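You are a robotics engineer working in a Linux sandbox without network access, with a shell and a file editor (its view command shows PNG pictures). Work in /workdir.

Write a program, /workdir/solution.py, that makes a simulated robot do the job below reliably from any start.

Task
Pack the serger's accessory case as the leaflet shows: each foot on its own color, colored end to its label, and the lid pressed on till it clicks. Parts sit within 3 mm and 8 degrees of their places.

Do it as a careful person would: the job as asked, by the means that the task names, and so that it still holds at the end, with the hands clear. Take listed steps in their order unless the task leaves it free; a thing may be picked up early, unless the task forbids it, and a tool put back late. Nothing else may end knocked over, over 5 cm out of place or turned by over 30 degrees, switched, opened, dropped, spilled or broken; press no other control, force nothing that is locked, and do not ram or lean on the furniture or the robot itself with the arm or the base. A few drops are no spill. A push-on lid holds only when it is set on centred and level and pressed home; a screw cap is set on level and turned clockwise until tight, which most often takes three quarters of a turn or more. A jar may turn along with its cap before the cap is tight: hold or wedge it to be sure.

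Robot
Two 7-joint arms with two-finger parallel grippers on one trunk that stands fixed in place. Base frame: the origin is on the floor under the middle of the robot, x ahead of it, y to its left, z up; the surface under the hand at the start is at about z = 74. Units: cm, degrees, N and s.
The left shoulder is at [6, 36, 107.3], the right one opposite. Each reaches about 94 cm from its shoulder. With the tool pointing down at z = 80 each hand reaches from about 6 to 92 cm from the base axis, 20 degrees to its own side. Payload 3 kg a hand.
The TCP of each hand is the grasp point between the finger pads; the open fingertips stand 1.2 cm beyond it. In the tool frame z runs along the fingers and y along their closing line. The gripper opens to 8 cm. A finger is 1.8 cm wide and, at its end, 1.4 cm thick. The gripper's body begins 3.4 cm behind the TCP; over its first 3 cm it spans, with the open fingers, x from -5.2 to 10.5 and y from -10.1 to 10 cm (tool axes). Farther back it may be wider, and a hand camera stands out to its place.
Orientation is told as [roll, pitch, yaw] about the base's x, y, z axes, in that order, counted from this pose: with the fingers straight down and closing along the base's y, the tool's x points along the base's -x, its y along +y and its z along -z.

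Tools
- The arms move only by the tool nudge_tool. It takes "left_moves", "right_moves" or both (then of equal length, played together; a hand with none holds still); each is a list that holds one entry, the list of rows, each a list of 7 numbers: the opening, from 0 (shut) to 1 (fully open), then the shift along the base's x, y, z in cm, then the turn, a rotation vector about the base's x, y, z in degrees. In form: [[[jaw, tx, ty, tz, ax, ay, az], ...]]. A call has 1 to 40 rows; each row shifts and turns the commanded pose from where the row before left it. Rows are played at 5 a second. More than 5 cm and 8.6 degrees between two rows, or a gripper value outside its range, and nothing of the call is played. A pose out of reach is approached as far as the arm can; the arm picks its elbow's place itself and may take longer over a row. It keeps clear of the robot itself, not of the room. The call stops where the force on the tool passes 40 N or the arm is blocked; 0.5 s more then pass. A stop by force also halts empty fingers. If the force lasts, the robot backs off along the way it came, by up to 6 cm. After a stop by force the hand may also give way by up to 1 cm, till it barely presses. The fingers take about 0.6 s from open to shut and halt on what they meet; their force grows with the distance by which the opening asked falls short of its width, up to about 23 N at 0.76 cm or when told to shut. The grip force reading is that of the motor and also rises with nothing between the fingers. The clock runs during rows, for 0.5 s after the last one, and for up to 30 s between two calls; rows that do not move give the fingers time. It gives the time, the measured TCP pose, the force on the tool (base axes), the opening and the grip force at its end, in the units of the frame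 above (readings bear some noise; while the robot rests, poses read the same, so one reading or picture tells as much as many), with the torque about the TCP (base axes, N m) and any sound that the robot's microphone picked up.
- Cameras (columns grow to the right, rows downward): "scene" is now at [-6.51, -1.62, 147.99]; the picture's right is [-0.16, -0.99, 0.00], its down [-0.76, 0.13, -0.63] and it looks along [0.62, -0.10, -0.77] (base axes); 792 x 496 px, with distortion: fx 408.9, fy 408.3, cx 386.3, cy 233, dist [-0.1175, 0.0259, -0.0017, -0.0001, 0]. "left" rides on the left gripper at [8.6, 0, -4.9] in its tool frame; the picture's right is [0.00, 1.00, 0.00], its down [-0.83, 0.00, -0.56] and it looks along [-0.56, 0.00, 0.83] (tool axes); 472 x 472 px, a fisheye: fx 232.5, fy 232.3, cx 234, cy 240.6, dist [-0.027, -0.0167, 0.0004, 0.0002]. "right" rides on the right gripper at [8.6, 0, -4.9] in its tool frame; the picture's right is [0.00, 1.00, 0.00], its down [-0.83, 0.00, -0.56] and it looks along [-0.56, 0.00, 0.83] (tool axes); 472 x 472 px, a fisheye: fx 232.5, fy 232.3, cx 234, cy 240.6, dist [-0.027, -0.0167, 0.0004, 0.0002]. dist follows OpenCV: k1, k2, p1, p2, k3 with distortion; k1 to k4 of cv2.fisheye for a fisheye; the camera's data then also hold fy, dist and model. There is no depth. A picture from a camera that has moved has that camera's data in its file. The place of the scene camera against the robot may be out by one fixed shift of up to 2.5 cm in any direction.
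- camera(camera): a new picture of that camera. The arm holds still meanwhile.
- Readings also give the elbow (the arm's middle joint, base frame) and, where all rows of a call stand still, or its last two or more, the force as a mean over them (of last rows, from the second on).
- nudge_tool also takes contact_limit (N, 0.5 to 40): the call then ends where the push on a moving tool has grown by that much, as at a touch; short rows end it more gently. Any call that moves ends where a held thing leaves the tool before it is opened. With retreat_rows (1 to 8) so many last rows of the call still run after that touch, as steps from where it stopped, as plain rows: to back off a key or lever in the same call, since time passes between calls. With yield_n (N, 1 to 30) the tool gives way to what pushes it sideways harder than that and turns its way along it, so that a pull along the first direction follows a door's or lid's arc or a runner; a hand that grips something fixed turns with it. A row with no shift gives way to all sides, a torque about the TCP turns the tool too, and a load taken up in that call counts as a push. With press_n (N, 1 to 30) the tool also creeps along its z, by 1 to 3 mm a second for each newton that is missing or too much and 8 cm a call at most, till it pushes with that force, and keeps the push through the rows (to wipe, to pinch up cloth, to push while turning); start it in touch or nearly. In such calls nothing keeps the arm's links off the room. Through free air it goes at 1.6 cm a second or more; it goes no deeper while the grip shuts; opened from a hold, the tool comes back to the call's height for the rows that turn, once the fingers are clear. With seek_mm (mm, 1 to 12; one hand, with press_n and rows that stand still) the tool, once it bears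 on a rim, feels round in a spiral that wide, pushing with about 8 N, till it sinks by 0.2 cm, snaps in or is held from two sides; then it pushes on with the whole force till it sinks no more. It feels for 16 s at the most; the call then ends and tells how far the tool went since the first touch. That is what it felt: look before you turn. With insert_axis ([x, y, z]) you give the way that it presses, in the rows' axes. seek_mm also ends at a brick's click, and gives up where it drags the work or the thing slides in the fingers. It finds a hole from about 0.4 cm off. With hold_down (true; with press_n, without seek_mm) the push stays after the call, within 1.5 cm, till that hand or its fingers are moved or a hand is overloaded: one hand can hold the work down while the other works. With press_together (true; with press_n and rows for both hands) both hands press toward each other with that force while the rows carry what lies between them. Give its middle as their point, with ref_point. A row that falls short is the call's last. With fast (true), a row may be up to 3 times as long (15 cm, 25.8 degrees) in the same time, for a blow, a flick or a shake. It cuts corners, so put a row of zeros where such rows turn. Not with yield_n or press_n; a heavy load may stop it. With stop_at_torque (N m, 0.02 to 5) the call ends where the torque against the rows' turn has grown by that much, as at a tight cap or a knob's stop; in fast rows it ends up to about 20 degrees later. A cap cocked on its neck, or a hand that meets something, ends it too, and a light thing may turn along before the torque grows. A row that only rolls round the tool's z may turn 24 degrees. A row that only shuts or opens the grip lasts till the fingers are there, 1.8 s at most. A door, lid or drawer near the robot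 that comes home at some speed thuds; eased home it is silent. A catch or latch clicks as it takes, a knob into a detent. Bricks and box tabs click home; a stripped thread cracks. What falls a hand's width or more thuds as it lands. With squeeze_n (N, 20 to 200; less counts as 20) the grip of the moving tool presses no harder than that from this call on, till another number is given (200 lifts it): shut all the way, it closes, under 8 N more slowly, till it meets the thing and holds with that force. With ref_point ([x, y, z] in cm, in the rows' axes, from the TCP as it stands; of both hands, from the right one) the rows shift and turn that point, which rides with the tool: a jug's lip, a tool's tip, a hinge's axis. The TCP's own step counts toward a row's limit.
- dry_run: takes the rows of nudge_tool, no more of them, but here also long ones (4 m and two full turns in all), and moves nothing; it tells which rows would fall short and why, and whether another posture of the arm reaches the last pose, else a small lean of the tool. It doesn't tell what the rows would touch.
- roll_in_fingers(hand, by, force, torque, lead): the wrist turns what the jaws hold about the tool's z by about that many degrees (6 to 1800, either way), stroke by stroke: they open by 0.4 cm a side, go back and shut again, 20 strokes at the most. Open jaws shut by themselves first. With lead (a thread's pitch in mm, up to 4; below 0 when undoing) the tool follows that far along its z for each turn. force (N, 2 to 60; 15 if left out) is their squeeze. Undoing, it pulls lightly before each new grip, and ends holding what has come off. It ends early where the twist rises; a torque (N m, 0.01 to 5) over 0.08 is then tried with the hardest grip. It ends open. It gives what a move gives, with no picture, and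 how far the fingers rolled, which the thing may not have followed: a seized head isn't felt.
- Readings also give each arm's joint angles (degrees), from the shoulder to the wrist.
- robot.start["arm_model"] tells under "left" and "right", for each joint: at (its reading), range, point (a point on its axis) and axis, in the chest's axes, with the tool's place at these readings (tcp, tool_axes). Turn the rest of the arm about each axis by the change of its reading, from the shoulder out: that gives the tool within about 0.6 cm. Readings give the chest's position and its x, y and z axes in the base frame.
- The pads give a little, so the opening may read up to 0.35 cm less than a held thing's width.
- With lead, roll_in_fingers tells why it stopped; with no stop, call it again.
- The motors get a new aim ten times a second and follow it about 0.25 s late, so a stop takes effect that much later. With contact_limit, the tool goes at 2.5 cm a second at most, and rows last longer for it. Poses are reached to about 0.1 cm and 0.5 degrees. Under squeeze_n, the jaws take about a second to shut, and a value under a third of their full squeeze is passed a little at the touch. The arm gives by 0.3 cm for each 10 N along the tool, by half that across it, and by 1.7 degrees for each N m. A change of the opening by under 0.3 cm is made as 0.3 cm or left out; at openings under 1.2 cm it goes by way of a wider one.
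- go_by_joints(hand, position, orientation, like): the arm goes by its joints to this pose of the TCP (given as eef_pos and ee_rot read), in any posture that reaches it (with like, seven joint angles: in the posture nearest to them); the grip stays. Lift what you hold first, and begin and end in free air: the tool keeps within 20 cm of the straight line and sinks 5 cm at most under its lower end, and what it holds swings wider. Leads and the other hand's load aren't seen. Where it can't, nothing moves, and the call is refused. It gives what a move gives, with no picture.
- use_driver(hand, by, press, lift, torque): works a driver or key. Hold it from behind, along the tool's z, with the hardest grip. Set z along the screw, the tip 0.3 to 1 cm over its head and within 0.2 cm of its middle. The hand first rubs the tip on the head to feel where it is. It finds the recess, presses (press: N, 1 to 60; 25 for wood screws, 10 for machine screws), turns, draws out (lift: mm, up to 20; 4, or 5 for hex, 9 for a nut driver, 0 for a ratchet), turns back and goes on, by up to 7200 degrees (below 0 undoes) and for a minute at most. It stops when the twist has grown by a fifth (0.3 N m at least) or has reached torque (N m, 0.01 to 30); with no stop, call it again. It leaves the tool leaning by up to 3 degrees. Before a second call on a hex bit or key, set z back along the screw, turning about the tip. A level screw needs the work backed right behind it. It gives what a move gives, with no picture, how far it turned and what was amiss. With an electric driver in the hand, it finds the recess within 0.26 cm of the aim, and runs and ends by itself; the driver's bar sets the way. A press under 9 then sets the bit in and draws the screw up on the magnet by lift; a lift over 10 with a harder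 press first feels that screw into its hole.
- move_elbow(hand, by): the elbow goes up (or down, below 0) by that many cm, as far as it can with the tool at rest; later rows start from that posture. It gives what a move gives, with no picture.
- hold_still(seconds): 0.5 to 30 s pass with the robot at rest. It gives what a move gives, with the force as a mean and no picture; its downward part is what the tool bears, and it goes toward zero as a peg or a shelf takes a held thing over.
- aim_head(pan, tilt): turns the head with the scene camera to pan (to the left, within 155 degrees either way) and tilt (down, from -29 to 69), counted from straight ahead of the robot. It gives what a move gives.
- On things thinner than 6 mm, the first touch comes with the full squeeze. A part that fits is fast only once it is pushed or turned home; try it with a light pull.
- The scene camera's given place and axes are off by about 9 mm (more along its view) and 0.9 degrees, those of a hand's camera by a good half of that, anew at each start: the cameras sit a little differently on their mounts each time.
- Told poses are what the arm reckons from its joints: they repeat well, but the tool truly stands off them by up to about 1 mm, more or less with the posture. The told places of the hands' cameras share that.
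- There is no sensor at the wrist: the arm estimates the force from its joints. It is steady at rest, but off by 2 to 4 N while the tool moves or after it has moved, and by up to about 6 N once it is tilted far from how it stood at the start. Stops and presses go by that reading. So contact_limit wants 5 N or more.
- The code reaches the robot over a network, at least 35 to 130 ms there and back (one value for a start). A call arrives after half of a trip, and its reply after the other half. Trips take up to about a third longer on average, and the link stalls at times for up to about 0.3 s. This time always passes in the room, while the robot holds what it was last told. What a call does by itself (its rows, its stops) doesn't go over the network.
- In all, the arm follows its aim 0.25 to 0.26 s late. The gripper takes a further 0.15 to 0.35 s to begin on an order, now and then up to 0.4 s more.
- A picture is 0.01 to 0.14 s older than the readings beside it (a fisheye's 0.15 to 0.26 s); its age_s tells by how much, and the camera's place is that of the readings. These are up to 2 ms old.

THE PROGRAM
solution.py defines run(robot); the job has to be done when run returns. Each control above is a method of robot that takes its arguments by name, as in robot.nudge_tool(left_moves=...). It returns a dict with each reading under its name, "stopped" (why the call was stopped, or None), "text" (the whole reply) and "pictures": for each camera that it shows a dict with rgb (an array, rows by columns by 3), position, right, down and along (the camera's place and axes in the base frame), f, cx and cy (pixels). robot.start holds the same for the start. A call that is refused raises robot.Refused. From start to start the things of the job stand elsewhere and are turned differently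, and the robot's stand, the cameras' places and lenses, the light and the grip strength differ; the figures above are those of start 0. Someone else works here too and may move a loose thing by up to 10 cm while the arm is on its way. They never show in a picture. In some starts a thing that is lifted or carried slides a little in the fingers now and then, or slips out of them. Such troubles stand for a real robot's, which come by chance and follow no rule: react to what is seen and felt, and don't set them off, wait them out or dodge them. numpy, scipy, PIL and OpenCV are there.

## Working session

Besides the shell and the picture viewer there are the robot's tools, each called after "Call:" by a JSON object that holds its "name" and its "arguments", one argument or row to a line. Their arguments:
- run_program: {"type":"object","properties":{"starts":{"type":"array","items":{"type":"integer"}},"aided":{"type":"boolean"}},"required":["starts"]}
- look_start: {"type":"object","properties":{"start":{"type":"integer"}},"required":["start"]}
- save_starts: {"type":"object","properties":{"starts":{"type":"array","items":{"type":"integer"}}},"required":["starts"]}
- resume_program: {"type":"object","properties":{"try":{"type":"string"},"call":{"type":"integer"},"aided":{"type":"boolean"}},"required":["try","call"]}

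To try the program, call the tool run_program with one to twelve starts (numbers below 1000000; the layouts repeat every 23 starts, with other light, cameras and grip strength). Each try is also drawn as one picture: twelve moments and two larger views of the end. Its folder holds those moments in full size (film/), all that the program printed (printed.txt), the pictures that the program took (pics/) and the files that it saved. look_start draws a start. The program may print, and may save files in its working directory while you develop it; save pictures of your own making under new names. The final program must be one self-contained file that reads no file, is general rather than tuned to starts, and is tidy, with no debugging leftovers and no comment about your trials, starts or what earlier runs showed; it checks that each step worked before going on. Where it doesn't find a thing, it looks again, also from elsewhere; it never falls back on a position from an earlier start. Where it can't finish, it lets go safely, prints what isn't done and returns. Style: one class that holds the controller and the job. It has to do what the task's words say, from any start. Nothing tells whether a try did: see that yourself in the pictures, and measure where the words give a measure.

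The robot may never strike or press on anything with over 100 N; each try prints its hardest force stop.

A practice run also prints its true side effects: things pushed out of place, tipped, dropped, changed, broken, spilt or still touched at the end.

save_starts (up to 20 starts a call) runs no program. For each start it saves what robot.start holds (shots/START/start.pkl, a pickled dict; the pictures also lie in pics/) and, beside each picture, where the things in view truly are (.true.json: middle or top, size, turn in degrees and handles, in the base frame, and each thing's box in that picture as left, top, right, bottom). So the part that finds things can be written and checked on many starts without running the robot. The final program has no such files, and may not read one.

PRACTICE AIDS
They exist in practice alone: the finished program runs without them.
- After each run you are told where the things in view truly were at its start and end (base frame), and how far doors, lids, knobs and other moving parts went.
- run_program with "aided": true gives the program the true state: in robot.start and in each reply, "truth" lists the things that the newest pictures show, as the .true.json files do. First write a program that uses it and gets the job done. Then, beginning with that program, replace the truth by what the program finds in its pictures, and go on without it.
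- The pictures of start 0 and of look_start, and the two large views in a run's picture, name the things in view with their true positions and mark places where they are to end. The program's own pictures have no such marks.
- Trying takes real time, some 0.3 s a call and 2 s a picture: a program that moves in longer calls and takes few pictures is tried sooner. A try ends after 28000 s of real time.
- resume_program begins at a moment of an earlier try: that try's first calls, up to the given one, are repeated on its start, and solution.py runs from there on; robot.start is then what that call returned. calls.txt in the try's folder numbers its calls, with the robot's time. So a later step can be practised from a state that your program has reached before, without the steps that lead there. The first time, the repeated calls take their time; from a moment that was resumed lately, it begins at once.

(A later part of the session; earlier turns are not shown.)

```bash
cd /workdir; cat > tmp/tab2.py <<'E'
import json,glob,os,sys,pickle
short={'accessory board':'board','accessory case':'case','accessory case lid':'lid','accessory case leaflet':'leaf','beading foot':'bead','blind hem foot':'hem','cording foot':'cord','elastic foot':'elas','piping foot':'pip','ruffle foot':'ruf','looper brush':'brush','needle case':'ncase','needle inserter':'ins','oil bottle':'oil','thimble':'thim'}
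for s in sorted(int(x) for x in os.listdir('shots')):
    T={}
    for c in ['scene','left','right']:
        for t in json.load(open(f'shots/{s}/pics/000_{c}.true.json'))['things']:
            T[t['name']]=t
    out=[]
    for n,t in sorted(T.items()):
        if n in short:
            c=t['centre']
            out.append('%s(%.0f,%.0f,%.1f|%d%s)'%(short[n],c[0],c[1],c[2],t['yaw'],' T%d'%t['tilt'] if t['tilt'] else ''))
        elif n!='teal t-shirt': out.append(n)
    print(s,' '.join(out))
E
python3 tmp/tab2.py
```

```text
0 board(66,-9,74.4|-90) case(61,-9,75.9|-90) lid(59,-34,77.7|161) bead(56,36,74.8|85) hem(68,17,75.6|135) cord(54,20,75.7|-150) elas(55,27,75.6|8) brush(76,-13,75.6|-86) ncase(72,-4,75.6|-79) ins(83,18,75.2|126 T13) oil(46,-10,74.8|45) pip(40,23,74.7|-130) ruf(62,24,75.7|161) thim(80,9,76.0|12)
1 board(66,-9,74.4|-90) case(61,-11,75.9|101) leaf(94,-18,87.3|-92) lid(66,-36,77.7|0) bead(63,21,75.7|53) hem(37,13,74.7|-46) cord(56,6,75.7|-105) elas(79,30,75.2|-43 T15) brush(78,-11,75.6|-95) ncase(76,1,75.6|-95) ins(80,20,75.6|-67) oil(65,14,75.7|-8) pip(83,8,74.9|-154 T90) ruf(50,6,75.4|56 T18) thim(75,19,76.0|93)
2 board(66,5,74.4|-91) case(61,5,75.9|-91) leaf(94,4,87.3|-88) lid(60,-22,77.7|-35) bead(53,40,75.7|-12) hem(52,33,75.6|88) cord(48,50,74.8|-73) elas(66,51,74.7|131) brush(81,-5,75.6|-86) ncase(76,11,75.6|-33) ins(82,30,75.5|-77 T27) oil(32,27,74.8|-160) pip(74,35,75.6|120) ruf(61,37,75.7|68) thim(62,33,76.0|89)
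3 board(66,-4,74.4|-90) case(61,-4,75.9|-90) leaf(94,-9,87.3|-91) lid(70,-37,77.7|7) bead(66,21,75.7|-23) hem(71,18,75.6|-27) cord(87,23,74.8|-64) elas(86,34,74.7|-22) brush(76,-13,75.6|83) ncase(76,6,75.6|-95) ins(66,42,74.7|-124) oil(45,4,74.8|14) pip(44,27,74.7|-44) ruf(64,32,75.7|96) thim(47,33,75.1|-78)
4 board(76,-10,74.4|-91) case(71,-10,75.9|-91) lid(76,-39,77.7|25) bead(93,24,75.3|-112 T15) hem(85,24,75.6|-48) cord(74,16,75.7|-32) elas(83,32,74.7|156) brush(84,-19,75.6|83) ncase(86,0,75.6|-96) ins(90,12,75.6|-131) oil(59,20,75.2|-96 T90) pip(60,28,75.2|-159 T22) ruf(82,14,75.7|-152) thim(62,36,75.1|86)
5 board(66,-4,74.4|-89) case(63,-8,75.9|-95) leaf(94,-4,87.3|-89) lid(68,-32,77.7|179) bead(64,30,75.7|39) hem(57,34,75.4|-147 T20) cord(82,24,75.4|90 T17) elas(45,23,74.7|-82) brush(70,12,75.6|-179) ncase(75,6,75.6|-94) ins(72,36,75.3|108 T11) oil(53,23,75.7|-179) pip(57,9,75.6|-142) ruf(81,32,75.4|36 T22) thim(79,7,76.0|81)
6 board(66,1,74.4|-90) case(61,-3,75.9|-3) lid(74,-26,77.7|-92 T1) bead(68,34,75.7|126) hem(45,10,74.7|-26) cord(56,18,75.7|-62) elas(66,27,75.6|-161) brush(78,-1,75.6|-69) ncase(70,11,75.6|83) ins(88,24,74.7|47) oil(38,30,74.8|101) pip(80,17,75.6|162) ruf(45,31,74.8|93) thim(66,44,75.1|-42)
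7 board(71,-4,74.4|-90) case(66,-4,75.9|-90) lid(71,-28,77.7|14) bead(69,34,75.7|-2) hem(82,33,75.6|111) cord(70,26,75.7|-41) elas(56,25,75.5|-54 T23) brush(81,-10,75.6|-139) ncase(78,6,75.6|135) ins(63,17,75.6|-73) oil(73,18,75.7|-105) pip(50,-2,74.7|31) ruf(61,35,75.3|112 T20) thim(44,4,75.1|145)
8 board(66,1,74.4|-88) case(61,1,75.9|-88) leaf(94,-3,87.3|-89) lid(60,-26,77.7|80) bead(51,40,75.3|27 T15) hem(62,40,75.3|56 T21) cord(72,31,75.7|87) elas(42,9,74.7|128) brush(78,23,75.6|-130) ncase(74,8,75.6|-45) ins(82,36,75.3|-137 T13) oil(72,40,75.6|-150 T18) pip(59,32,75.6|138) ruf(48,32,74.9|9 T90) thim(73,-8,76.0|125)
9 board(66,-4,74.4|-90) case(61,-4,75.9|-90) lid(66,-30,77.7|0) bead(77,30,75.7|84) hem(57,18,75.6|-152) cord(91,15,74.8|-119) elas(53,40,74.7|-156) brush(47,6,74.7|51) ncase(72,-4,75.6|97) ins(79,-10,75.6|-147) oil(72,16,75.7|-12) pip(62,29,75.6|55) ruf(38,26,74.8|61) thim(83,16,74.8|-88 T96)
10 board(71,-4,74.4|-90) case(66,-4,75.9|-90) lid(71,-30,77.7|0) bead(61,22,75.7|-62) hem(74,15,75.6|12) cord(83,34,75.7|-74) elas(46,22,74.7|-170) brush(79,-5,75.6|-54) ncase(81,6,75.6|-95) ins(73,38,74.7|-174) oil(69,20,75.7|70) pip(70,28,75.6|174) ruf(58,12,75.7|-91) thim(41,20,75.1|-73)
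11 board(66,-4,74.4|-90) case(61,-4,75.9|-90) leaf(94,-9,87.3|-89) lid(58,-32,77.7|108) bead(78,22,75.7|-57) hem(59,20,75.6|167) cord(77,33,75.7|152) elas(68,16,75.6|28) brush(79,-12,75.6|125) ncase(76,6,75.6|-95) ins(58,41,74.7|-9) oil(43,27,74.8|-122) pip(66,25,75.6|82) ruf(53,29,75.7|-136) thim(80,13,76.0|159)
12 board(76,1,74.4|-90) case(70,4,75.9|88) lid(79,-28,77.7|81) bead(58,31,74.8|98) hem(62,44,74.7|-10) cord(71,45,74.8|-62) elas(63,21,75.6|124) brush(93,22,74.7|82) ncase(87,10,75.6|27) ins(82,32,75.6|87) oil(74,34,75.7|134) pip(86,38,75.6|-13) ruf(93,36,75.3|46 T14) thim(58,7,75.1|-175)
13 board(71,1,74.4|-90) case(66,1,75.9|-90) lid(65,-29,77.7|-159) bead(54,29,74.9|175 T90) hem(83,19,75.6|-138) cord(69,19,75.7|79) elas(64,45,74.7|-88) brush(85,9,75.6|100) ncase(81,11,75.6|-95) ins(81,32,75.6|44) oil(66,31,75.7|-130) pip(78,20,75.6|-164) ruf(80,41,75.3|-142 T14) thim(70,37,76.0|-101)
14 board(66,6,74.4|-90) case(61,6,75.9|-90) lid(66,-20,77.7|0) bead(69,23,75.7|-93) hem(73,36,75.6|-94) cord(52,48,74.8|176) elas(46,34,74.7|139) brush(77,-7,75.6|53) ncase(73,9,75.6|1) ins(59,38,75.6|-103) oil(85,34,74.8|84) pip(54,32,75.6|-77) ruf(35,35,74.8|-100) thim(91,28,75.1|-92)
15 board(66,5,74.4|-92) case(61,5,75.9|-92) lid(65,-21,77.7|-2) bead(79,20,75.7|-89) hem(57,33,75.6|-165) cord(50,42,75.3|-130 T15) elas(51,32,75.4|-30 T29) brush(77,-7,75.6|-66) ncase(76,15,75.6|-97) ins(65,41,75.6|60) oil(74,41,75.7|74) pip(87,28,74.7|162) ruf(89,36,74.8|19) thim(52,22,76.0|-137)
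16 board(66,-10,74.4|-90) case(62,-9,75.9|-80) lid(66,-36,77.7|0) bead(48,30,74.8|29) hem(82,11,75.2|-69 T15) cord(70,16,75.7|-96) elas(56,27,75.6|27) brush(79,-12,75.6|-92) ncase(76,0,75.6|-95) ins(66,23,75.6|-130) oil(72,30,75.2|177 T30) pip(82,18,75.2|154 T18) ruf(42,23,74.8|-63) thim(62,15,76.0|137)
17 board(71,1,74.4|-90) case(66,1,75.9|-90) lid(69,-24,77.7|-176) bead(74,19,75.7|3) hem(60,30,75.6|128) cord(67,16,75.7|-89) elas(80,40,75.3|55 T20) brush(81,-3,75.6|-86) ncase(80,9,75.6|-144) ins(68,42,75.2|95 T9) oil(79,30,75.7|34) pip(94,28,74.7|-164) ruf(50,33,74.8|103) thim(65,25,76.0|34)
18 board(71,6,74.4|-90) case(66,6,75.9|-90) lid(65,-22,77.7|81) bead(76,34,75.7|-132) hem(94,36,74.7|-72) cord(79,22,75.7|-67) elas(57,36,75.6|-152) brush(77,-15,75.6|90) ncase(81,16,75.6|-95) ins(91,26,74.7|83) oil(66,46,75.2|41 T14) pip(68,23,75.6|177) ruf(54,51,74.8|9) thim(81,36,76.0|-78)
19 board(66,6,74.4|-90) case(61,6,75.9|-90) lid(69,-21,77.7|4) bead(80,22,75.7|-67) hem(49,31,74.9|35 T90) cord(72,24,75.7|-44) elas(62,50,74.7|169) brush(74,-6,75.6|-57) ncase(74,11,75.6|4) ins(81,30,75.6|-165) oil(82,40,75.7|-15) pip(45,14,74.7|141) ruf(68,43,75.7|46) thim(62,40,76.0|-113)
20 board(66,6,74.4|-90) case(61,6,75.9|-90) leaf(94,-3,87.3|-91) lid(62,-22,77.7|83) bead(80,46,74.8|-71) hem(71,-0,75.6|-2) cord(40,12,74.8|149) elas(64,45,75.3|53 T21) brush(77,-17,75.6|93) ncase(73,12,75.6|-92) ins(84,40,75.2|17 T9) oil(88,23,74.8|38) pip(52,30,75.6|-160) ruf(80,22,75.7|26) thim(80,10,76.0|-22)
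21 board(67,-12,74.4|-90) case(62,-12,75.9|-90) lid(58,-40,77.7|-17) bead(60,17,75.7|144) hem(66,6,75.6|174) cord(62,28,75.4|1 T17) elas(50,8,75.2|105 T13) brush(76,-34,75.6|-101) ncase(74,-10,75.6|-145) ins(80,25,75.6|-109) oil(53,21,75.7|-123) pip(81,12,75.6|14) ruf(77,0,75.7|-48) thim(78,-23,76.0|-158)
22 board(66,6,74.4|-90) case(61,6,75.9|-90) lid(52,-22,77.5|88 T4) bead(50,39,75.3|-74 T15) hem(88,29,74.7|135) cord(80,30,75.7|-20) elas(45,10,74.7|-156) brush(78,-7,75.6|51) ncase(76,16,75.6|-95) ins(62,46,75.2|34 T9) oil(45,33,74.8|-161) pip(67,40,75.6|-78) ruf(76,38,75.7|173) thim(80,1,76.0|-41)
23 board(66,-9,74.4|-90) case(61,-9,75.9|-90) lid(59,-34,77.7|161) bead(56,36,74.8|85) hem(68,17,75.6|135) cord(54,20,75.7|-150) elas(55,27,75.6|8) brush(76,-13,75.6|-86) ncase(72,-4,75.6|-79) ins(83,18,75.2|126 T13) oil(46,-10,74.8|45) pip(40,23,74.7|-130) ruf(62,24,75.7|161) thim(80,9,76.0|12)
24 board(66,-9,74.4|-90) case(61,-11,75.9|101) lid(66,-36,77.7|0) bead(63,21,75.7|53) hem(37,13,74.7|-46) cord(56,6,75.7|-105) elas(79,30,75.2|-43 T15) brush(78,-11,75.6|-95) ncase(76,1,75.6|-95) ins(80,20,75.6|-67) oil(65,14,75.7|-8) pip(83,8,74.9|-154 T90) ruf(50,6,75.4|56 T18) thim(75,19,76.0|93)
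25 board(66,5,74.4|-91) case(61,5,75.9|-91) lid(60,-22,77.7|-35) bead(53,40,75.7|-12) hem(52,33,75.6|88) cord(48,50,74.8|-73) elas(66,51,74.7|131) brush(81,-5,75.6|-86) ncase(76,11,75.6|-33) ins(82,30,75.5|-77 T27) oil(32,27,74.8|-160) pip(74,35,75.6|120) ruf(61,37,75.7|68) thim(62,33,76.0|89)
```

```bash
cd /workdir; cat > solution.py <<'E'
import numpy as np, pickle, time, sys, os
from scipy.spatial.transform import Rotation as Rot
R0=np.diag([-1.,1,-1])
def rpy(r): return Rot.from_euler('xyz',r,degrees=True).as_matrix()@R0
class X:
    def __init__(s,robot):
        s.r=robot; s.last=robot.start; s.log=[]
    def pose(s,h): return np.array(s.last[h+'_eef_pos']), rpy(s.last[h+'_ee_rot'])
    def move(s,h,p,R,jaw=1):
        p0,Ra=s.pose(h); d=np.array(p)-p0; rv=Rot.from_matrix(R@Ra.T).as_rotvec(degrees=True)
        n=int(max(1,np.ceil(np.linalg.norm(d)/4),np.ceil(np.linalg.norm(rv)/8)))
        rows=[[jaw,*(d/n),*(rv/n)]]*n+[[jaw,0,0,0,0,0,0]]
        t=time.time()
        s.last=s.r.nudge_tool(**{h+'_moves':[[[float(v) for v in r] for r in rows]]})
        print('move',h,np.round(p,2),s.last[h+'_eef_pos'],s.last[h+'_ee_rot'],s.last['stopped'],list(s.last['pictures']),s.last['time'],s.last[h+'_joint angles'],round(time.time()-t,2))
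    def pic(s,h,tag):
        t=time.time()
        r=s.r.camera(camera=h); s.last={**s.last,**r}
        s.log.append((tag,h,{k:v for k,v in r.items()}))
        print('pic',tag,r['time'],round(time.time()-t,2))
def run(robot):
    x=X(robot)
    print(sys.version, os.getcwd(), os.cpu_count(), [a for a in dir(robot) if not a.startswith('_')])
    T={t['name']:t for t in robot.start['truth']}
    x.move('right',[50,-50,105],rpy([0,0,0]))
    print(x.last['text'])
    # leaflet
    for y in (0,-10,-20):
        for z in (99,88):
            x.move('left',[84,y,z],rpy([0,-30,0])); x.pic('left','leaf')
    print(x.last['text'])
    x.move('left',[65,-9,92],rpy([0,0,0]))
    for p in ([66,-9,92],[66,-9,85],[66,-3,82],[66,-15,82],[62,-3,81],[62,-15,81],[70,-3,81],[70,-15,81]):
        x.move('left',p,rpy([0,0,0])); x.pic('left','case')
    pickle.dump(x.log,open('log.pkl','wb'))
E
```

```text
(no output)
```

Call:
{"name": "run_program", "arguments": {
  "starts": [0],
  "aided": true
}}

```text
start 0: the program crashed; ended at 5 s after 3 calls; force stops 0; side effects: none; picture: runs/004_start0/film.png
truly, at the start (base frame, cm): accessory case middle [61.0, -9.0, 75.9], turned -90.0 degrees; blind hem foot middle [68.0, 16.9, 75.6], turned 135.0 degrees; elastic foot middle [54.8, 27.1, 75.6], turned 8.0 degrees; piping foot middle [40.3, 22.6, 74.7], turned -130.0 degrees; beading foot middle [56.5, 36.0, 74.8], turned 85.0 degrees; ruffle foot middle [61.7, 23.9, 75.7], turned 161.0 degrees; cording foot middle [54.5, 20.3, 75.7], turned -150.0 degrees; oil bottle middle [45.8, -10.5, 74.8], turned 45.0 degrees; needle case middle [71.9, -4.5, 75.6], turned -79.0 degrees; thimble middle [79.9, 8.9, 76.0], turned 12.0 degrees; looper brush middle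 [76.2, -13.0, 75.6], turned -86.0 degrees; needle inserter middle [83.1, 18.0, 75.2], turned 126.0 degrees; accessory case lid middle [59.0, -34.3, 77.7], turned 161.0 degrees; accessory board middle [66.2, -9.0, 74.4], turned -90.0 degrees; teal t-shirt middle [64.7, -62.1, 76.8], its own corners (two of the hem, then the upper outer ends) [[58.4, -60.3, 74.2], [61.3, -69.0, 74.2], [64.3, -71.7, 74.1], [60.3, -53.9, 74.1]], the middle of its top edge [74.7, -64.2, 74.2], 20% lying open
truly, at the end (base frame, cm): accessory case middle [61.0, -9.0, 75.9], turned -90.0 degrees; blind hem foot middle [68.0, 16.9, 75.6], turned 135.0 degrees; elastic foot middle [54.8, 27.1, 75.6], turned 8.0 degrees; piping foot middle [40.3, 22.6, 74.7], turned -130.0 degrees; beading foot middle [56.5, 36.0, 74.8], turned 85.0 degrees; ruffle foot middle [61.7, 23.9, 75.7], turned 161.0 degrees; cording foot middle [54.5, 20.3, 75.7], turned -150.0 degrees; oil bottle middle [45.8, -10.5, 74.8], turned 45.0 degrees; needle case middle [71.9, -4.5, 75.6], turned -79.0 degrees; thimble middle [79.9, 8.9, 76.0], turned 12.0 degrees; looper brush middle [76.2, -13.0, 75.6], turned -86.0 degrees; needle inserter middle [83.1, 18.0, 75.2], turned 126.0 degrees; accessory case lid middle [59.0, -34.3, 77.7], turned 161.0 degrees; accessory case leaflet middle [93.4, -10.1, 87.3], turned -92.0 degrees; accessory board middle [66.2, -9.0, 74.4], turned -90.0 degrees; teal t-shirt middle [64.7, -62.1, 76.8], its own corners (two of the hem, then the upper outer ends) [[58.4, -60.3, 74.2], [61.3, -69.0, 74.2], [64.3, -71.7, 74.1], [60.3, -53.9, 74.1]], the middle of its top edge [74.7, -64.2, 74.2], 20% lying open
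3.13.15 (main, Aug  5 2026, 12:25:43) [GCC 15.3.0] /workdir/runs/004_start0 2 ['Refused', 'start']
move right [ 50 -50 105] [49.95, -50.05, 105.02] [0.0, 0.0, 0.0] None [] 2.0 [-6.9, -13.5, -10.4, 136.6, -2.9, 56.7, -15.4] 1.2
time: 2.0
left_eef_pos: [50.14, 25.04, 104.36]
left_ee_rot: [0.0, 0.1, 0.0]
left_wrist_force: [0.3, 0.2, -0.9]
left_torque: [0.1, 0.04, -0.18]
left_grip_width: 8.0
left_gripper_force: 0.1
left_joint angles: [7.8, -14.0, 5.9, 138.4, 1.7, 55.7, 12.6]
left_elbow: [6.21, 35.11, 139.91]
right_eef_pos: [49.95, -50.05, 105.02]
right_ee_rot: [0.0, 0.0, 0.0]
right_wrist_force: [0.8, 0.6, 0.0]
right_torque: [-0.01, 0.08, -0.06]
right_grip_width: 8.0
right_gripper_force: 0.0
right_joint angles: [-6.9, -13.5, -10.4, 136.6, -2.9, 56.7, -15.4]
right_elbow: [6.3, -37.48, 139.92]
right joints allow a turn about the tool's z of: [140.0, -200.0]
chest position: [0.01, 0.02, 107.3]
chest axes: [[1.0, -0.0001, 0.0], [0.0001, 1.0, 0.0], [0.0, 0.0, 1.0]]
head pan, tilt: [-9.3, 50.7]
move left [84  0 99] [84.06, -0.07, 98.9] [0.1, -30.1, -0.1] None [] 5.0 [24.3, 52.8, 3.7, 58.7, -23.2, 43.2, 39.3] 1.78
Traceback (most recent call last):
  File "solution.py", line 30, in run
    x.move('left',[84,y,z],rpy([0,-30,0])); x.pic('left','leaf')
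                                            ~~~~~^^^^^^^^^^^^^^^
  File "solution.py", line 20, in pic
    print('pic',tag,r['time'],round(time.time()-t,2))
                    ~^^^^^^^^
KeyError: 'time'
```

```bash
cd /workdir; sed -i "s/print('pic',tag,r\['time'\],/print('pic',tag,list(r),/; s/s.log.append((tag,h,{k:v for k,v in r.items()}))/s.log.append((tag,h,dict(s.last)))/" solution.py; sed -i "s/^    print(x.last\['text'\])$//" solution.py
```

```text
(no output)
```

Call:
{"name": "run_program", "arguments": {
  "starts": [0],
  "aided": true
}}

```text
start 0: the program ran to its end; ended at 27 s after 30 calls; force stops 0; side effects: none; picture: runs/005_start0/film.png
truly, at the start (base frame, cm): accessory case middle [61.0, -9.0, 75.9], turned -90.0 degrees; blind hem foot middle [68.0, 16.9, 75.6], turned 135.0 degrees; elastic foot middle [54.8, 27.1, 75.6], turned 8.0 degrees; piping foot middle [40.3, 22.6, 74.7], turned -130.0 degrees; beading foot middle [56.5, 36.0, 74.8], turned 85.0 degrees; ruffle foot middle [61.7, 23.9, 75.7], turned 161.0 degrees; cording foot middle [54.5, 20.3, 75.7], turned -150.0 degrees; oil bottle middle [45.8, -10.5, 74.8], turned 45.0 degrees; needle case middle [71.9, -4.5, 75.6], turned -79.0 degrees; thimble middle [79.9, 8.9, 76.0], turned 12.0 degrees; looper brush middle [76.2, -13.0, 75.6], turned -86.0 degrees; needle inserter middle [83.1, 18.0, 75.2], turned 126.0 degrees; accessory case lid middle [59.0, -34.3, 77.7], turned 161.0 degrees; accessory board middle [66.2, -9.0, 74.4], turned -90.0 degrees; teal t-shirt middle [64.7, -62.1, 76.8], its own corners (two of the hem, then the upper outer ends) [[58.4, -60.3, 74.2], [61.3, -69.0, 74.2], [64.3, -71.7, 74.1], [60.3, -53.9, 74.1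]], the middle of its top edge [74.7, -64.2, 74.2], 20% lying open
truly, at the end (base frame, cm): accessory case middle [61.0, -9.0, 75.9], turned -90.0 degrees; blind hem foot middle [68.0, 16.9, 75.6], turned 135.0 degrees; elastic foot middle [54.8, 27.1, 75.6], turned 8.0 degrees; piping foot middle [40.3, 22.6, 74.7], turned -130.0 degrees; ruffle foot middle [61.7, 23.9, 75.7], turned 161.0 degrees; cording foot middle [54.5, 20.3, 75.7], turned -150.0 degrees; oil bottle middle [45.8, -10.5, 74.8], turned 45.0 degrees; needle case middle [71.9, -4.5, 75.6], turned -79.0 degrees; thimble middle [79.9, 8.9, 76.0], turned 12.0 degrees; looper brush middle [76.2, -13.0, 75.6], turned -86.0 degrees; needle inserter middle [83.1, 18.0, 75.2], turned 126.0 degrees; accessory case lid middle [59.0, -34.3, 77.7], turned 161.0 degrees; accessory board middle [66.2, -9.0, 74.4], turned -90.0 degrees; accessory case leaflet middle [93.4, -10.1, 87.3], turned -92.0 degrees; teal t-shirt middle [64.7, -62.1, 76.8], its own corners (two of the hem, then the upper outer ends) [[58.4, -60.3, 74.2], [61.3, -69.0, 74.2], [64.3, -71.7, 74.1], [60.3, -53.9, 74.1]], the middle of its top edge [74.7, -64.2, 74.2], 20% lying open
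one [] 6.6 [25.3, 61.2, 1.0, 59.6, -24.7, 34.0, 43.1] 0.88
pic leaf ['stopped', 'text', 'taken', 'truth', 'pictures'] 0.63
move left [ 84 -10  99] [83.9, -6.57, 95.37] [0.1, -30.0, 0.0] None [] 8.1 [30.9, 73.2, 0.7, 27.1, -19.1, 55.0, 38.6] 0.87
pic leaf ['stopped', 'text', 'taken', 'truth', 'pictures'] 0.58
move left [ 84 -10  88] [83.75, -6.87, 94.58] [0.0, -30.1, 0.0] None [] 9.2 [31.2, 74.8, 0.6, 25.2, -19.2, 55.2, 38.8] 0.68
pic leaf ['stopped', 'text', 'taken', 'truth', 'pictures'] 0.56
move left [ 84 -20  99] [83.65, -7.07, 94.64] [-0.5, -29.9, 0.3] None [] 10.4 [31.7, 73.5, -1.3, 27.4, -17.0, 54.1, 38.8] 0.66
pic leaf ['stopped', 'text', 'taken', 'truth', 'pictures'] 0.72
move left [ 84 -20  88] [83.5, -7.25, 94.44] [-0.4, -29.8, 0.3] None [] 11.5 [32.1, 74.5, -1.8, 26.1, -16.4, 54.6, 38.7] 0.58
pic leaf ['stopped', 'text', 'taken', 'truth', 'pictures'] 0.53
move left [65 -9 92] [64.94, -9.02, 92.08] [-0.1, -0.1, -0.2] None [] 13.7 [24.7, 45.2, 17.9, 75.3, -14.4, 61.5, 44.2] 1.16
move left [66 -9 92] [66.04, -8.97, 91.94] [-0.1, 0.0, -0.2] None [] 14.8 [24.9, 47.3, 17.5, 71.8, -14.3, 63.0, 43.4] 0.58
pic case ['stopped', 'text', 'taken', 'truth', 'pictures'] 0.63
move left [66 -9 85] [65.96, -8.97, 85.04] [-0.1, 0.0, 0.3] None [] 16.1 [25.7, 52.5, 16.1, 72.9, -15.2, 56.5, 44.4] 0.73
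pic case ['stopped', 'text', 'taken', 'truth', 'pictures'] 0.9
move left [66 -3 82] [66.07, -2.99, 82.0] [0.0, -0.1, -0.2] None [] 17.5 [20.8, 48.9, 15.3, 84.6, -15.4, 48.5, 41.1] 0.72
pic case ['stopped', 'text', 'taken', 'truth', 'pictures'] 0.62
move left [ 66 -15  82] [66.0, -15.04, 82.06] [0.0, 0.0, -0.1] None [] 19.5 [32.9, 66.0, 14.5, 52.2, -14.8, 63.4, 45.5] 1.04
pic case ['stopped', 'text', 'taken', 'truth', 'pictures'] 0.59
move left [62 -3 81] [62.02, -2.98, 80.89] [0.1, 0.1, 0.4] None [] 21.2 [20.6, 44.8, 16.3, 94.3, -16.8, 43.4, 45.1] 0.96
pic case ['stopped', 'text', 'taken', 'truth', 'pictures'] 0.81
move left [ 62 -15  81] [61.92, -15.01, 80.99] [0.1, 0.2, -0.1] None [] 23.0 [31.9, 58.4, 15.7, 68.4, -16.3, 55.5, 49.6] 0.92
pic case ['stopped', 'text', 'taken', 'truth', 'pictures'] 0.58
move left [70 -3 81] [70.01, -2.95, 80.99] [-0.1, -0.2, -0.2] None [] 24.8 [21.2, 56.2, 14.5, 72.3, -15.1, 53.0, 38.3] 0.98
pic case ['stopped', 'text', 'taken', 'truth', 'pictures'] 0.6
move left [ 70 -15  81] [69.87, -12.97, 81.05] [0.1, 0.0, 0.1] None [] 26.5 [34.4, 79.6, 10.7, 27.5, -11.1, 73.4, 39.7] 1.04
pic case ['stopped', 'text', 'taken', 'truth', 'pictures'] 1.1
```

```bash
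cd /workdir; ls runs/005_start0 runs/005_start0/pics; cat runs/005_start0/calls.txt | head -5; python3 -c "
import pickle,cv2,numpy as np
L=pickle.load(open('runs/005_start0/log.pkl','rb'))
print(L[0][2]['taken'], L[0][2].keys())
ims=[l[2]['pictures'][l[1]]['rgb'][:,:,::-1] for l in L]
cv2.imwrite('tmp/a.png',cv2.resize(ims[2],None,fx=3,fy=3,interpolation=cv2.INTER_CUBIC)[::-1,::-1])
cv2.imwrite('tmp/b.png',np.vstack([np.hstack([i[::-1,::-1] for i in ims[6:10]]),np.hstack([i[::-1,::-1] for i in ims[10:14]])]))
"
```

```text
runs/005_start0:
calls.txt
film
film.png
log.pkl
pics
printed.txt
solution.py

runs/005_start0/pics:
000_left.json
000_left.png
000_right.json
000_right.png
000_scene.json
000_scene.png
004_left.json
004_left.png
006_left.json
006_left.png
008_left.json
008_left.png
010_left.json
010_left.png
013_left.json
013_left.png
015_left.json
015_left.png
018_left.json
018_left.png
021_left.json
021_left.png
023_left.json
023_left.png
025_left.json
025_left.png
028_left.json
028_left.png
030_left.json
030_left.png
032_left.json
032_left.png
035_left.json
035_left.png
1 2.0 s nudge_tool
2 5.0 s nudge_tool
3 5.2 s camera
4 6.6 s nudge_tool
5 6.8 s camera
 dict_keys(['stopped', 'text', 'time', 'left_eef_pos', 'left_ee_rot', 'left_wrist_force', 'left_torque', 'left_grip_width', 'left_gripper_force', 'left_joint angles', 'left_elbow', 'right_eef_pos', 'right_ee_rot', 'right_wrist_force', 'right_torque', 'right_grip_width', 'right_gripper_force', 'right_joint angles', 'right_elbow', "left joints allow a turn about the tool's z of", 'chest position', 'chest axes', 'head pan, tilt', 'truth', 'pictures', 'taken'])
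```

View /workdir/tmp/a.png

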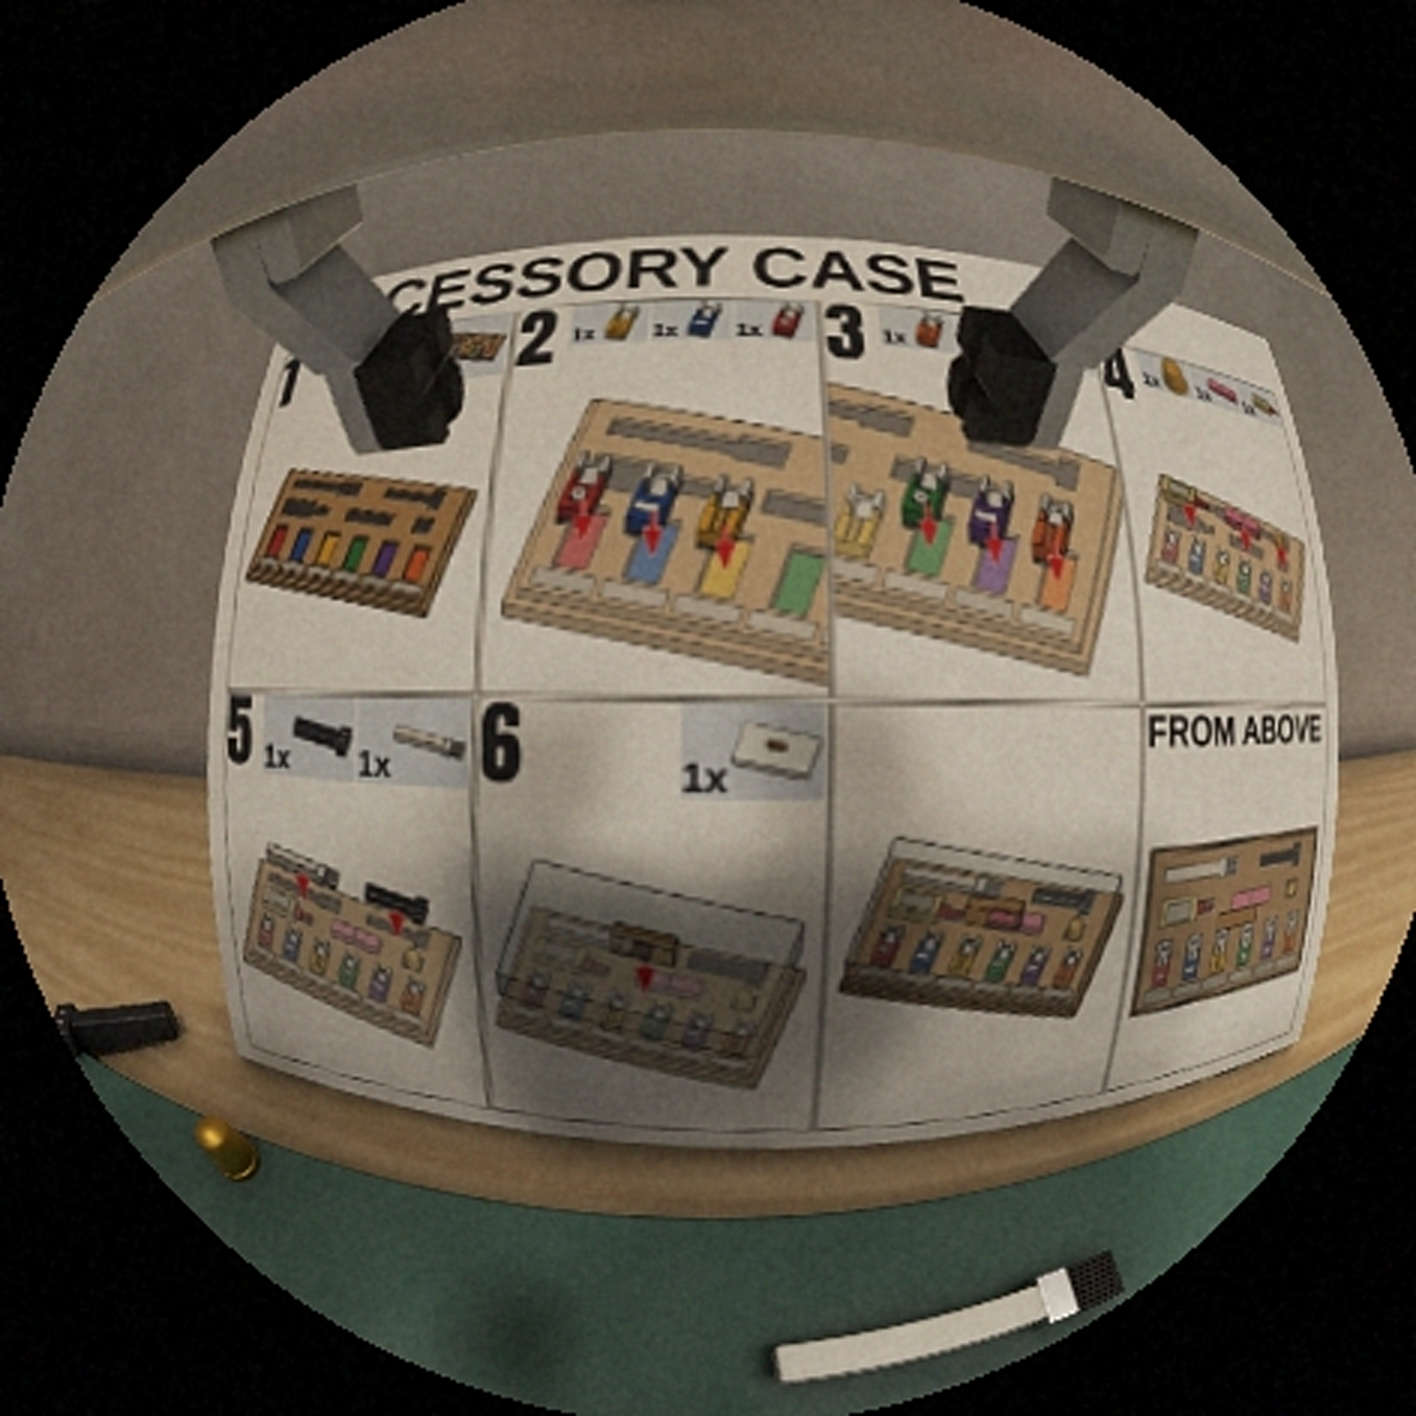

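View /workdir/tmp/b.png

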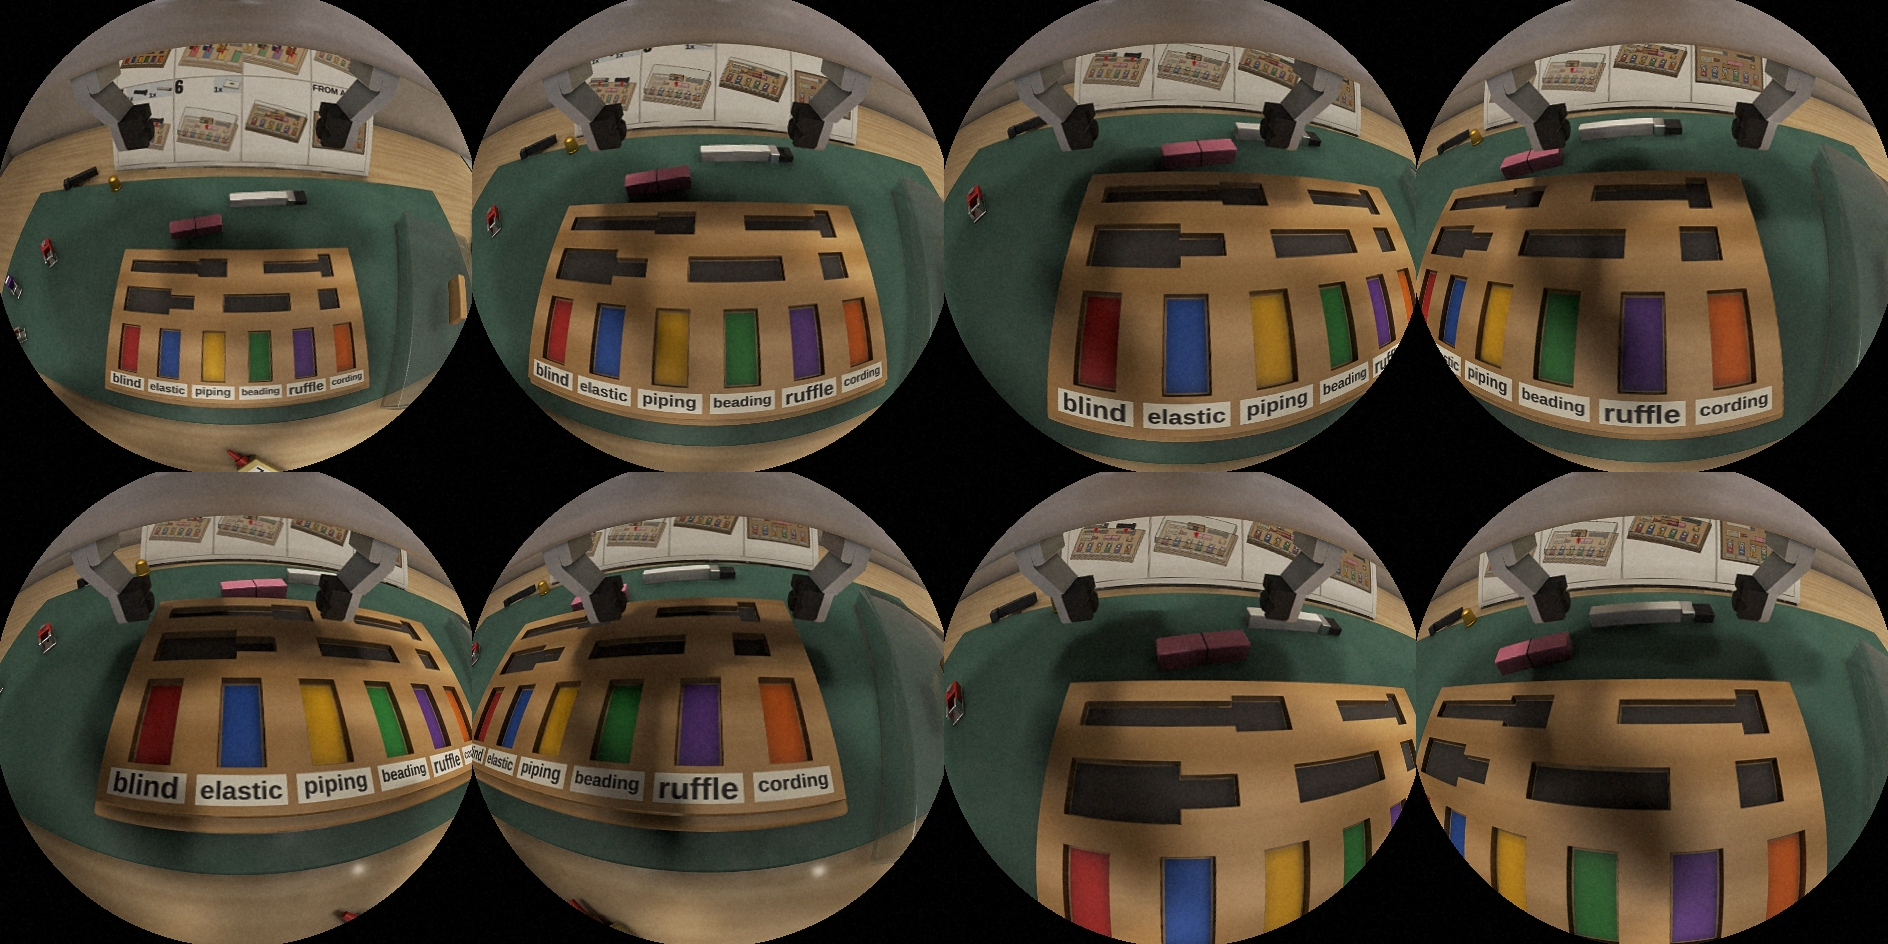

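```bash
cd /workdir; mkdir -p dev; cat > dev/explore_head.py <<'E'
import numpy as np, pickle, time, sys, os
from scipy.spatial.transform import Rotation as Rot
R0=np.diag([-1.,1,-1])
def rpy(r): return Rot.from_euler('xyz',r,degrees=True).as_matrix()@R0
class X:
    def __init__(s,robot):
        s.r=robot; s.last=dict(robot.start); s.log=[]; s.yaw={'left':0,'right':0}
    def pose(s,h): return np.array(s.last[h+'_eef_pos']), rpy(s.last[h+'_ee_rot'])
    def move(s,h,p,e,jaw=1,verbose=False,**kw):
        p0,Ra=s.pose(h); e0=np.array(s.last[h+'_ee_rot'],float); e=np.array(e,float)
        e0[2]+=360*np.round((s.yaw[h]-e0[2])/360)
        d=np.array(p)-p0
        n=int(max(1,np.ceil(np.linalg.norm(d)/4),np.ceil(np.linalg.norm(e-e0)/7.5)))
        rows=[]
        for i in range(n):
            Rb=rpy(e0+(e-e0)*(i+1)/n); rows.append([jaw,*(d/n),*Rot.from_matrix(Rb@Ra.T).as_rotvec(degrees=True)]); Ra=Rb
        rows+=[[jaw,0,0,0,0,0,0]]
        while rows:
            s.last=s.r.nudge_tool(**{h+'_moves':[[[float(v) for v in r] for r in rows[:40]]]},**kw); rows=rows[40:]
        s.yaw[h]=e[2]
        if verbose or s.last['stopped'] or np.linalg.norm(np.array(s.last[h+'_eef_pos'])-p)>0.4:
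            print('move',h,np.round(p,2),e,s.last[h+'_eef_pos'],s.last[h+'_ee_rot'],s.last['stopped'],s.last[h+'_joint angles'],s.last[h+'_wrist_force'],s.last[h+'_grip_width'])
    def pic(s,h,tag):
        r=s.r.camera(camera=h); s.last={**s.last,**r}
        s.log.append((tag,h,dict(s.last)))
    def view(s,h,c,yaw,off,z,tag):
        a=np.radians(yaw); d=np.array([np.cos(a),np.sin(a)])
        p=np.array(c[:2])+d*(8.6-off)
        s.move(h,[p[0],p[1],z],[0,0,yaw]); s.pic(h,tag)
    def done(s): pickle.dump(s.log,open('log.pkl','wb'))
START=int(os.getcwd().split('start')[-1].split('_')[0])
E
cat dev/explore_head.py > solution.py; cat >> solution.py <<'E'
def run(robot):
    x=X(robot)
    T={t['name']:t for t in robot.start['truth']}
    names={0:['blind hem foot','ruffle foot','cording foot','elastic foot','beading foot','piping foot','oil bottle'],
           7:['needle inserter','thimble'],9:['looper brush','needle case'],13:['beading foot'],4:['oil bottle']}[START]
    x.move('right',[40,-55,105],[0,0,0])
    c=T['accessory case']['centre']
    for yaw in (0,-60,-120):
        x.view('left',np.array(c)+[-3,4,0],yaw,5,90,'case')
    for yaw in (-90,-30,0,60):
        x.view('left',np.array(c)+[-3,6,0],yaw,6,83,'case')
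    for i,n in enumerate(names):
        t=T[n]; ys=[60,0,-60,-120,-180,-210][::1 if i%2==0 else -1]
        z=t['foot_top_z'][1]+2.3
        if n=='needle case': ys=[45,0,-45,-90]; z=80
        x.move('left',[*x.pose('left')[0][:2],84],[0,0,x.yaw['left']])
        for k,yaw in enumerate(ys):
            if k==0: x.view('left',t['centre'],yaw,7,84,n)
            x.view('left',t['centre'],yaw,8,max(z,79.2),n)
            if k in (1,3): x.view('left',t['centre'],yaw,1,max(z,79.2),n)
    x.move('left',[*x.pose('left')[0][:2],95],[0,0,x.yaw['left']])
    x.move('left',[45,45,100],[0,0,0])
    if START==0:
        for yaw in (0,60,120):
            x.view('right',np.array(c)+[-3,-4,0],yaw,5,90,'case')
        for yaw in (180,90,0,-60):
            x.view('right',np.array(c)+[-3,-6,0],yaw,6,84,'case')
        t=T['accessory case lid']
        for yaw in (-60,-19,20,71,120,161):
            x.view('right',t['centre'],yaw,8,90,'lid')
            x.view('right',t['centre'],yaw,8.6,83,'lid')
            if yaw in(-19,71): x.view('right',t['centre'],yaw,17,83,'lid')
        x.move('right',[70,-25,95],[0,0,0])
        for p in ([86,-25,90],[86,-15,90],[82,-25,84],[82,-15,84]):
            x.move('right',p,[0,-15,0]); x.pic('right','leaf')
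    x.done()
E
```

```text
(no output)
```

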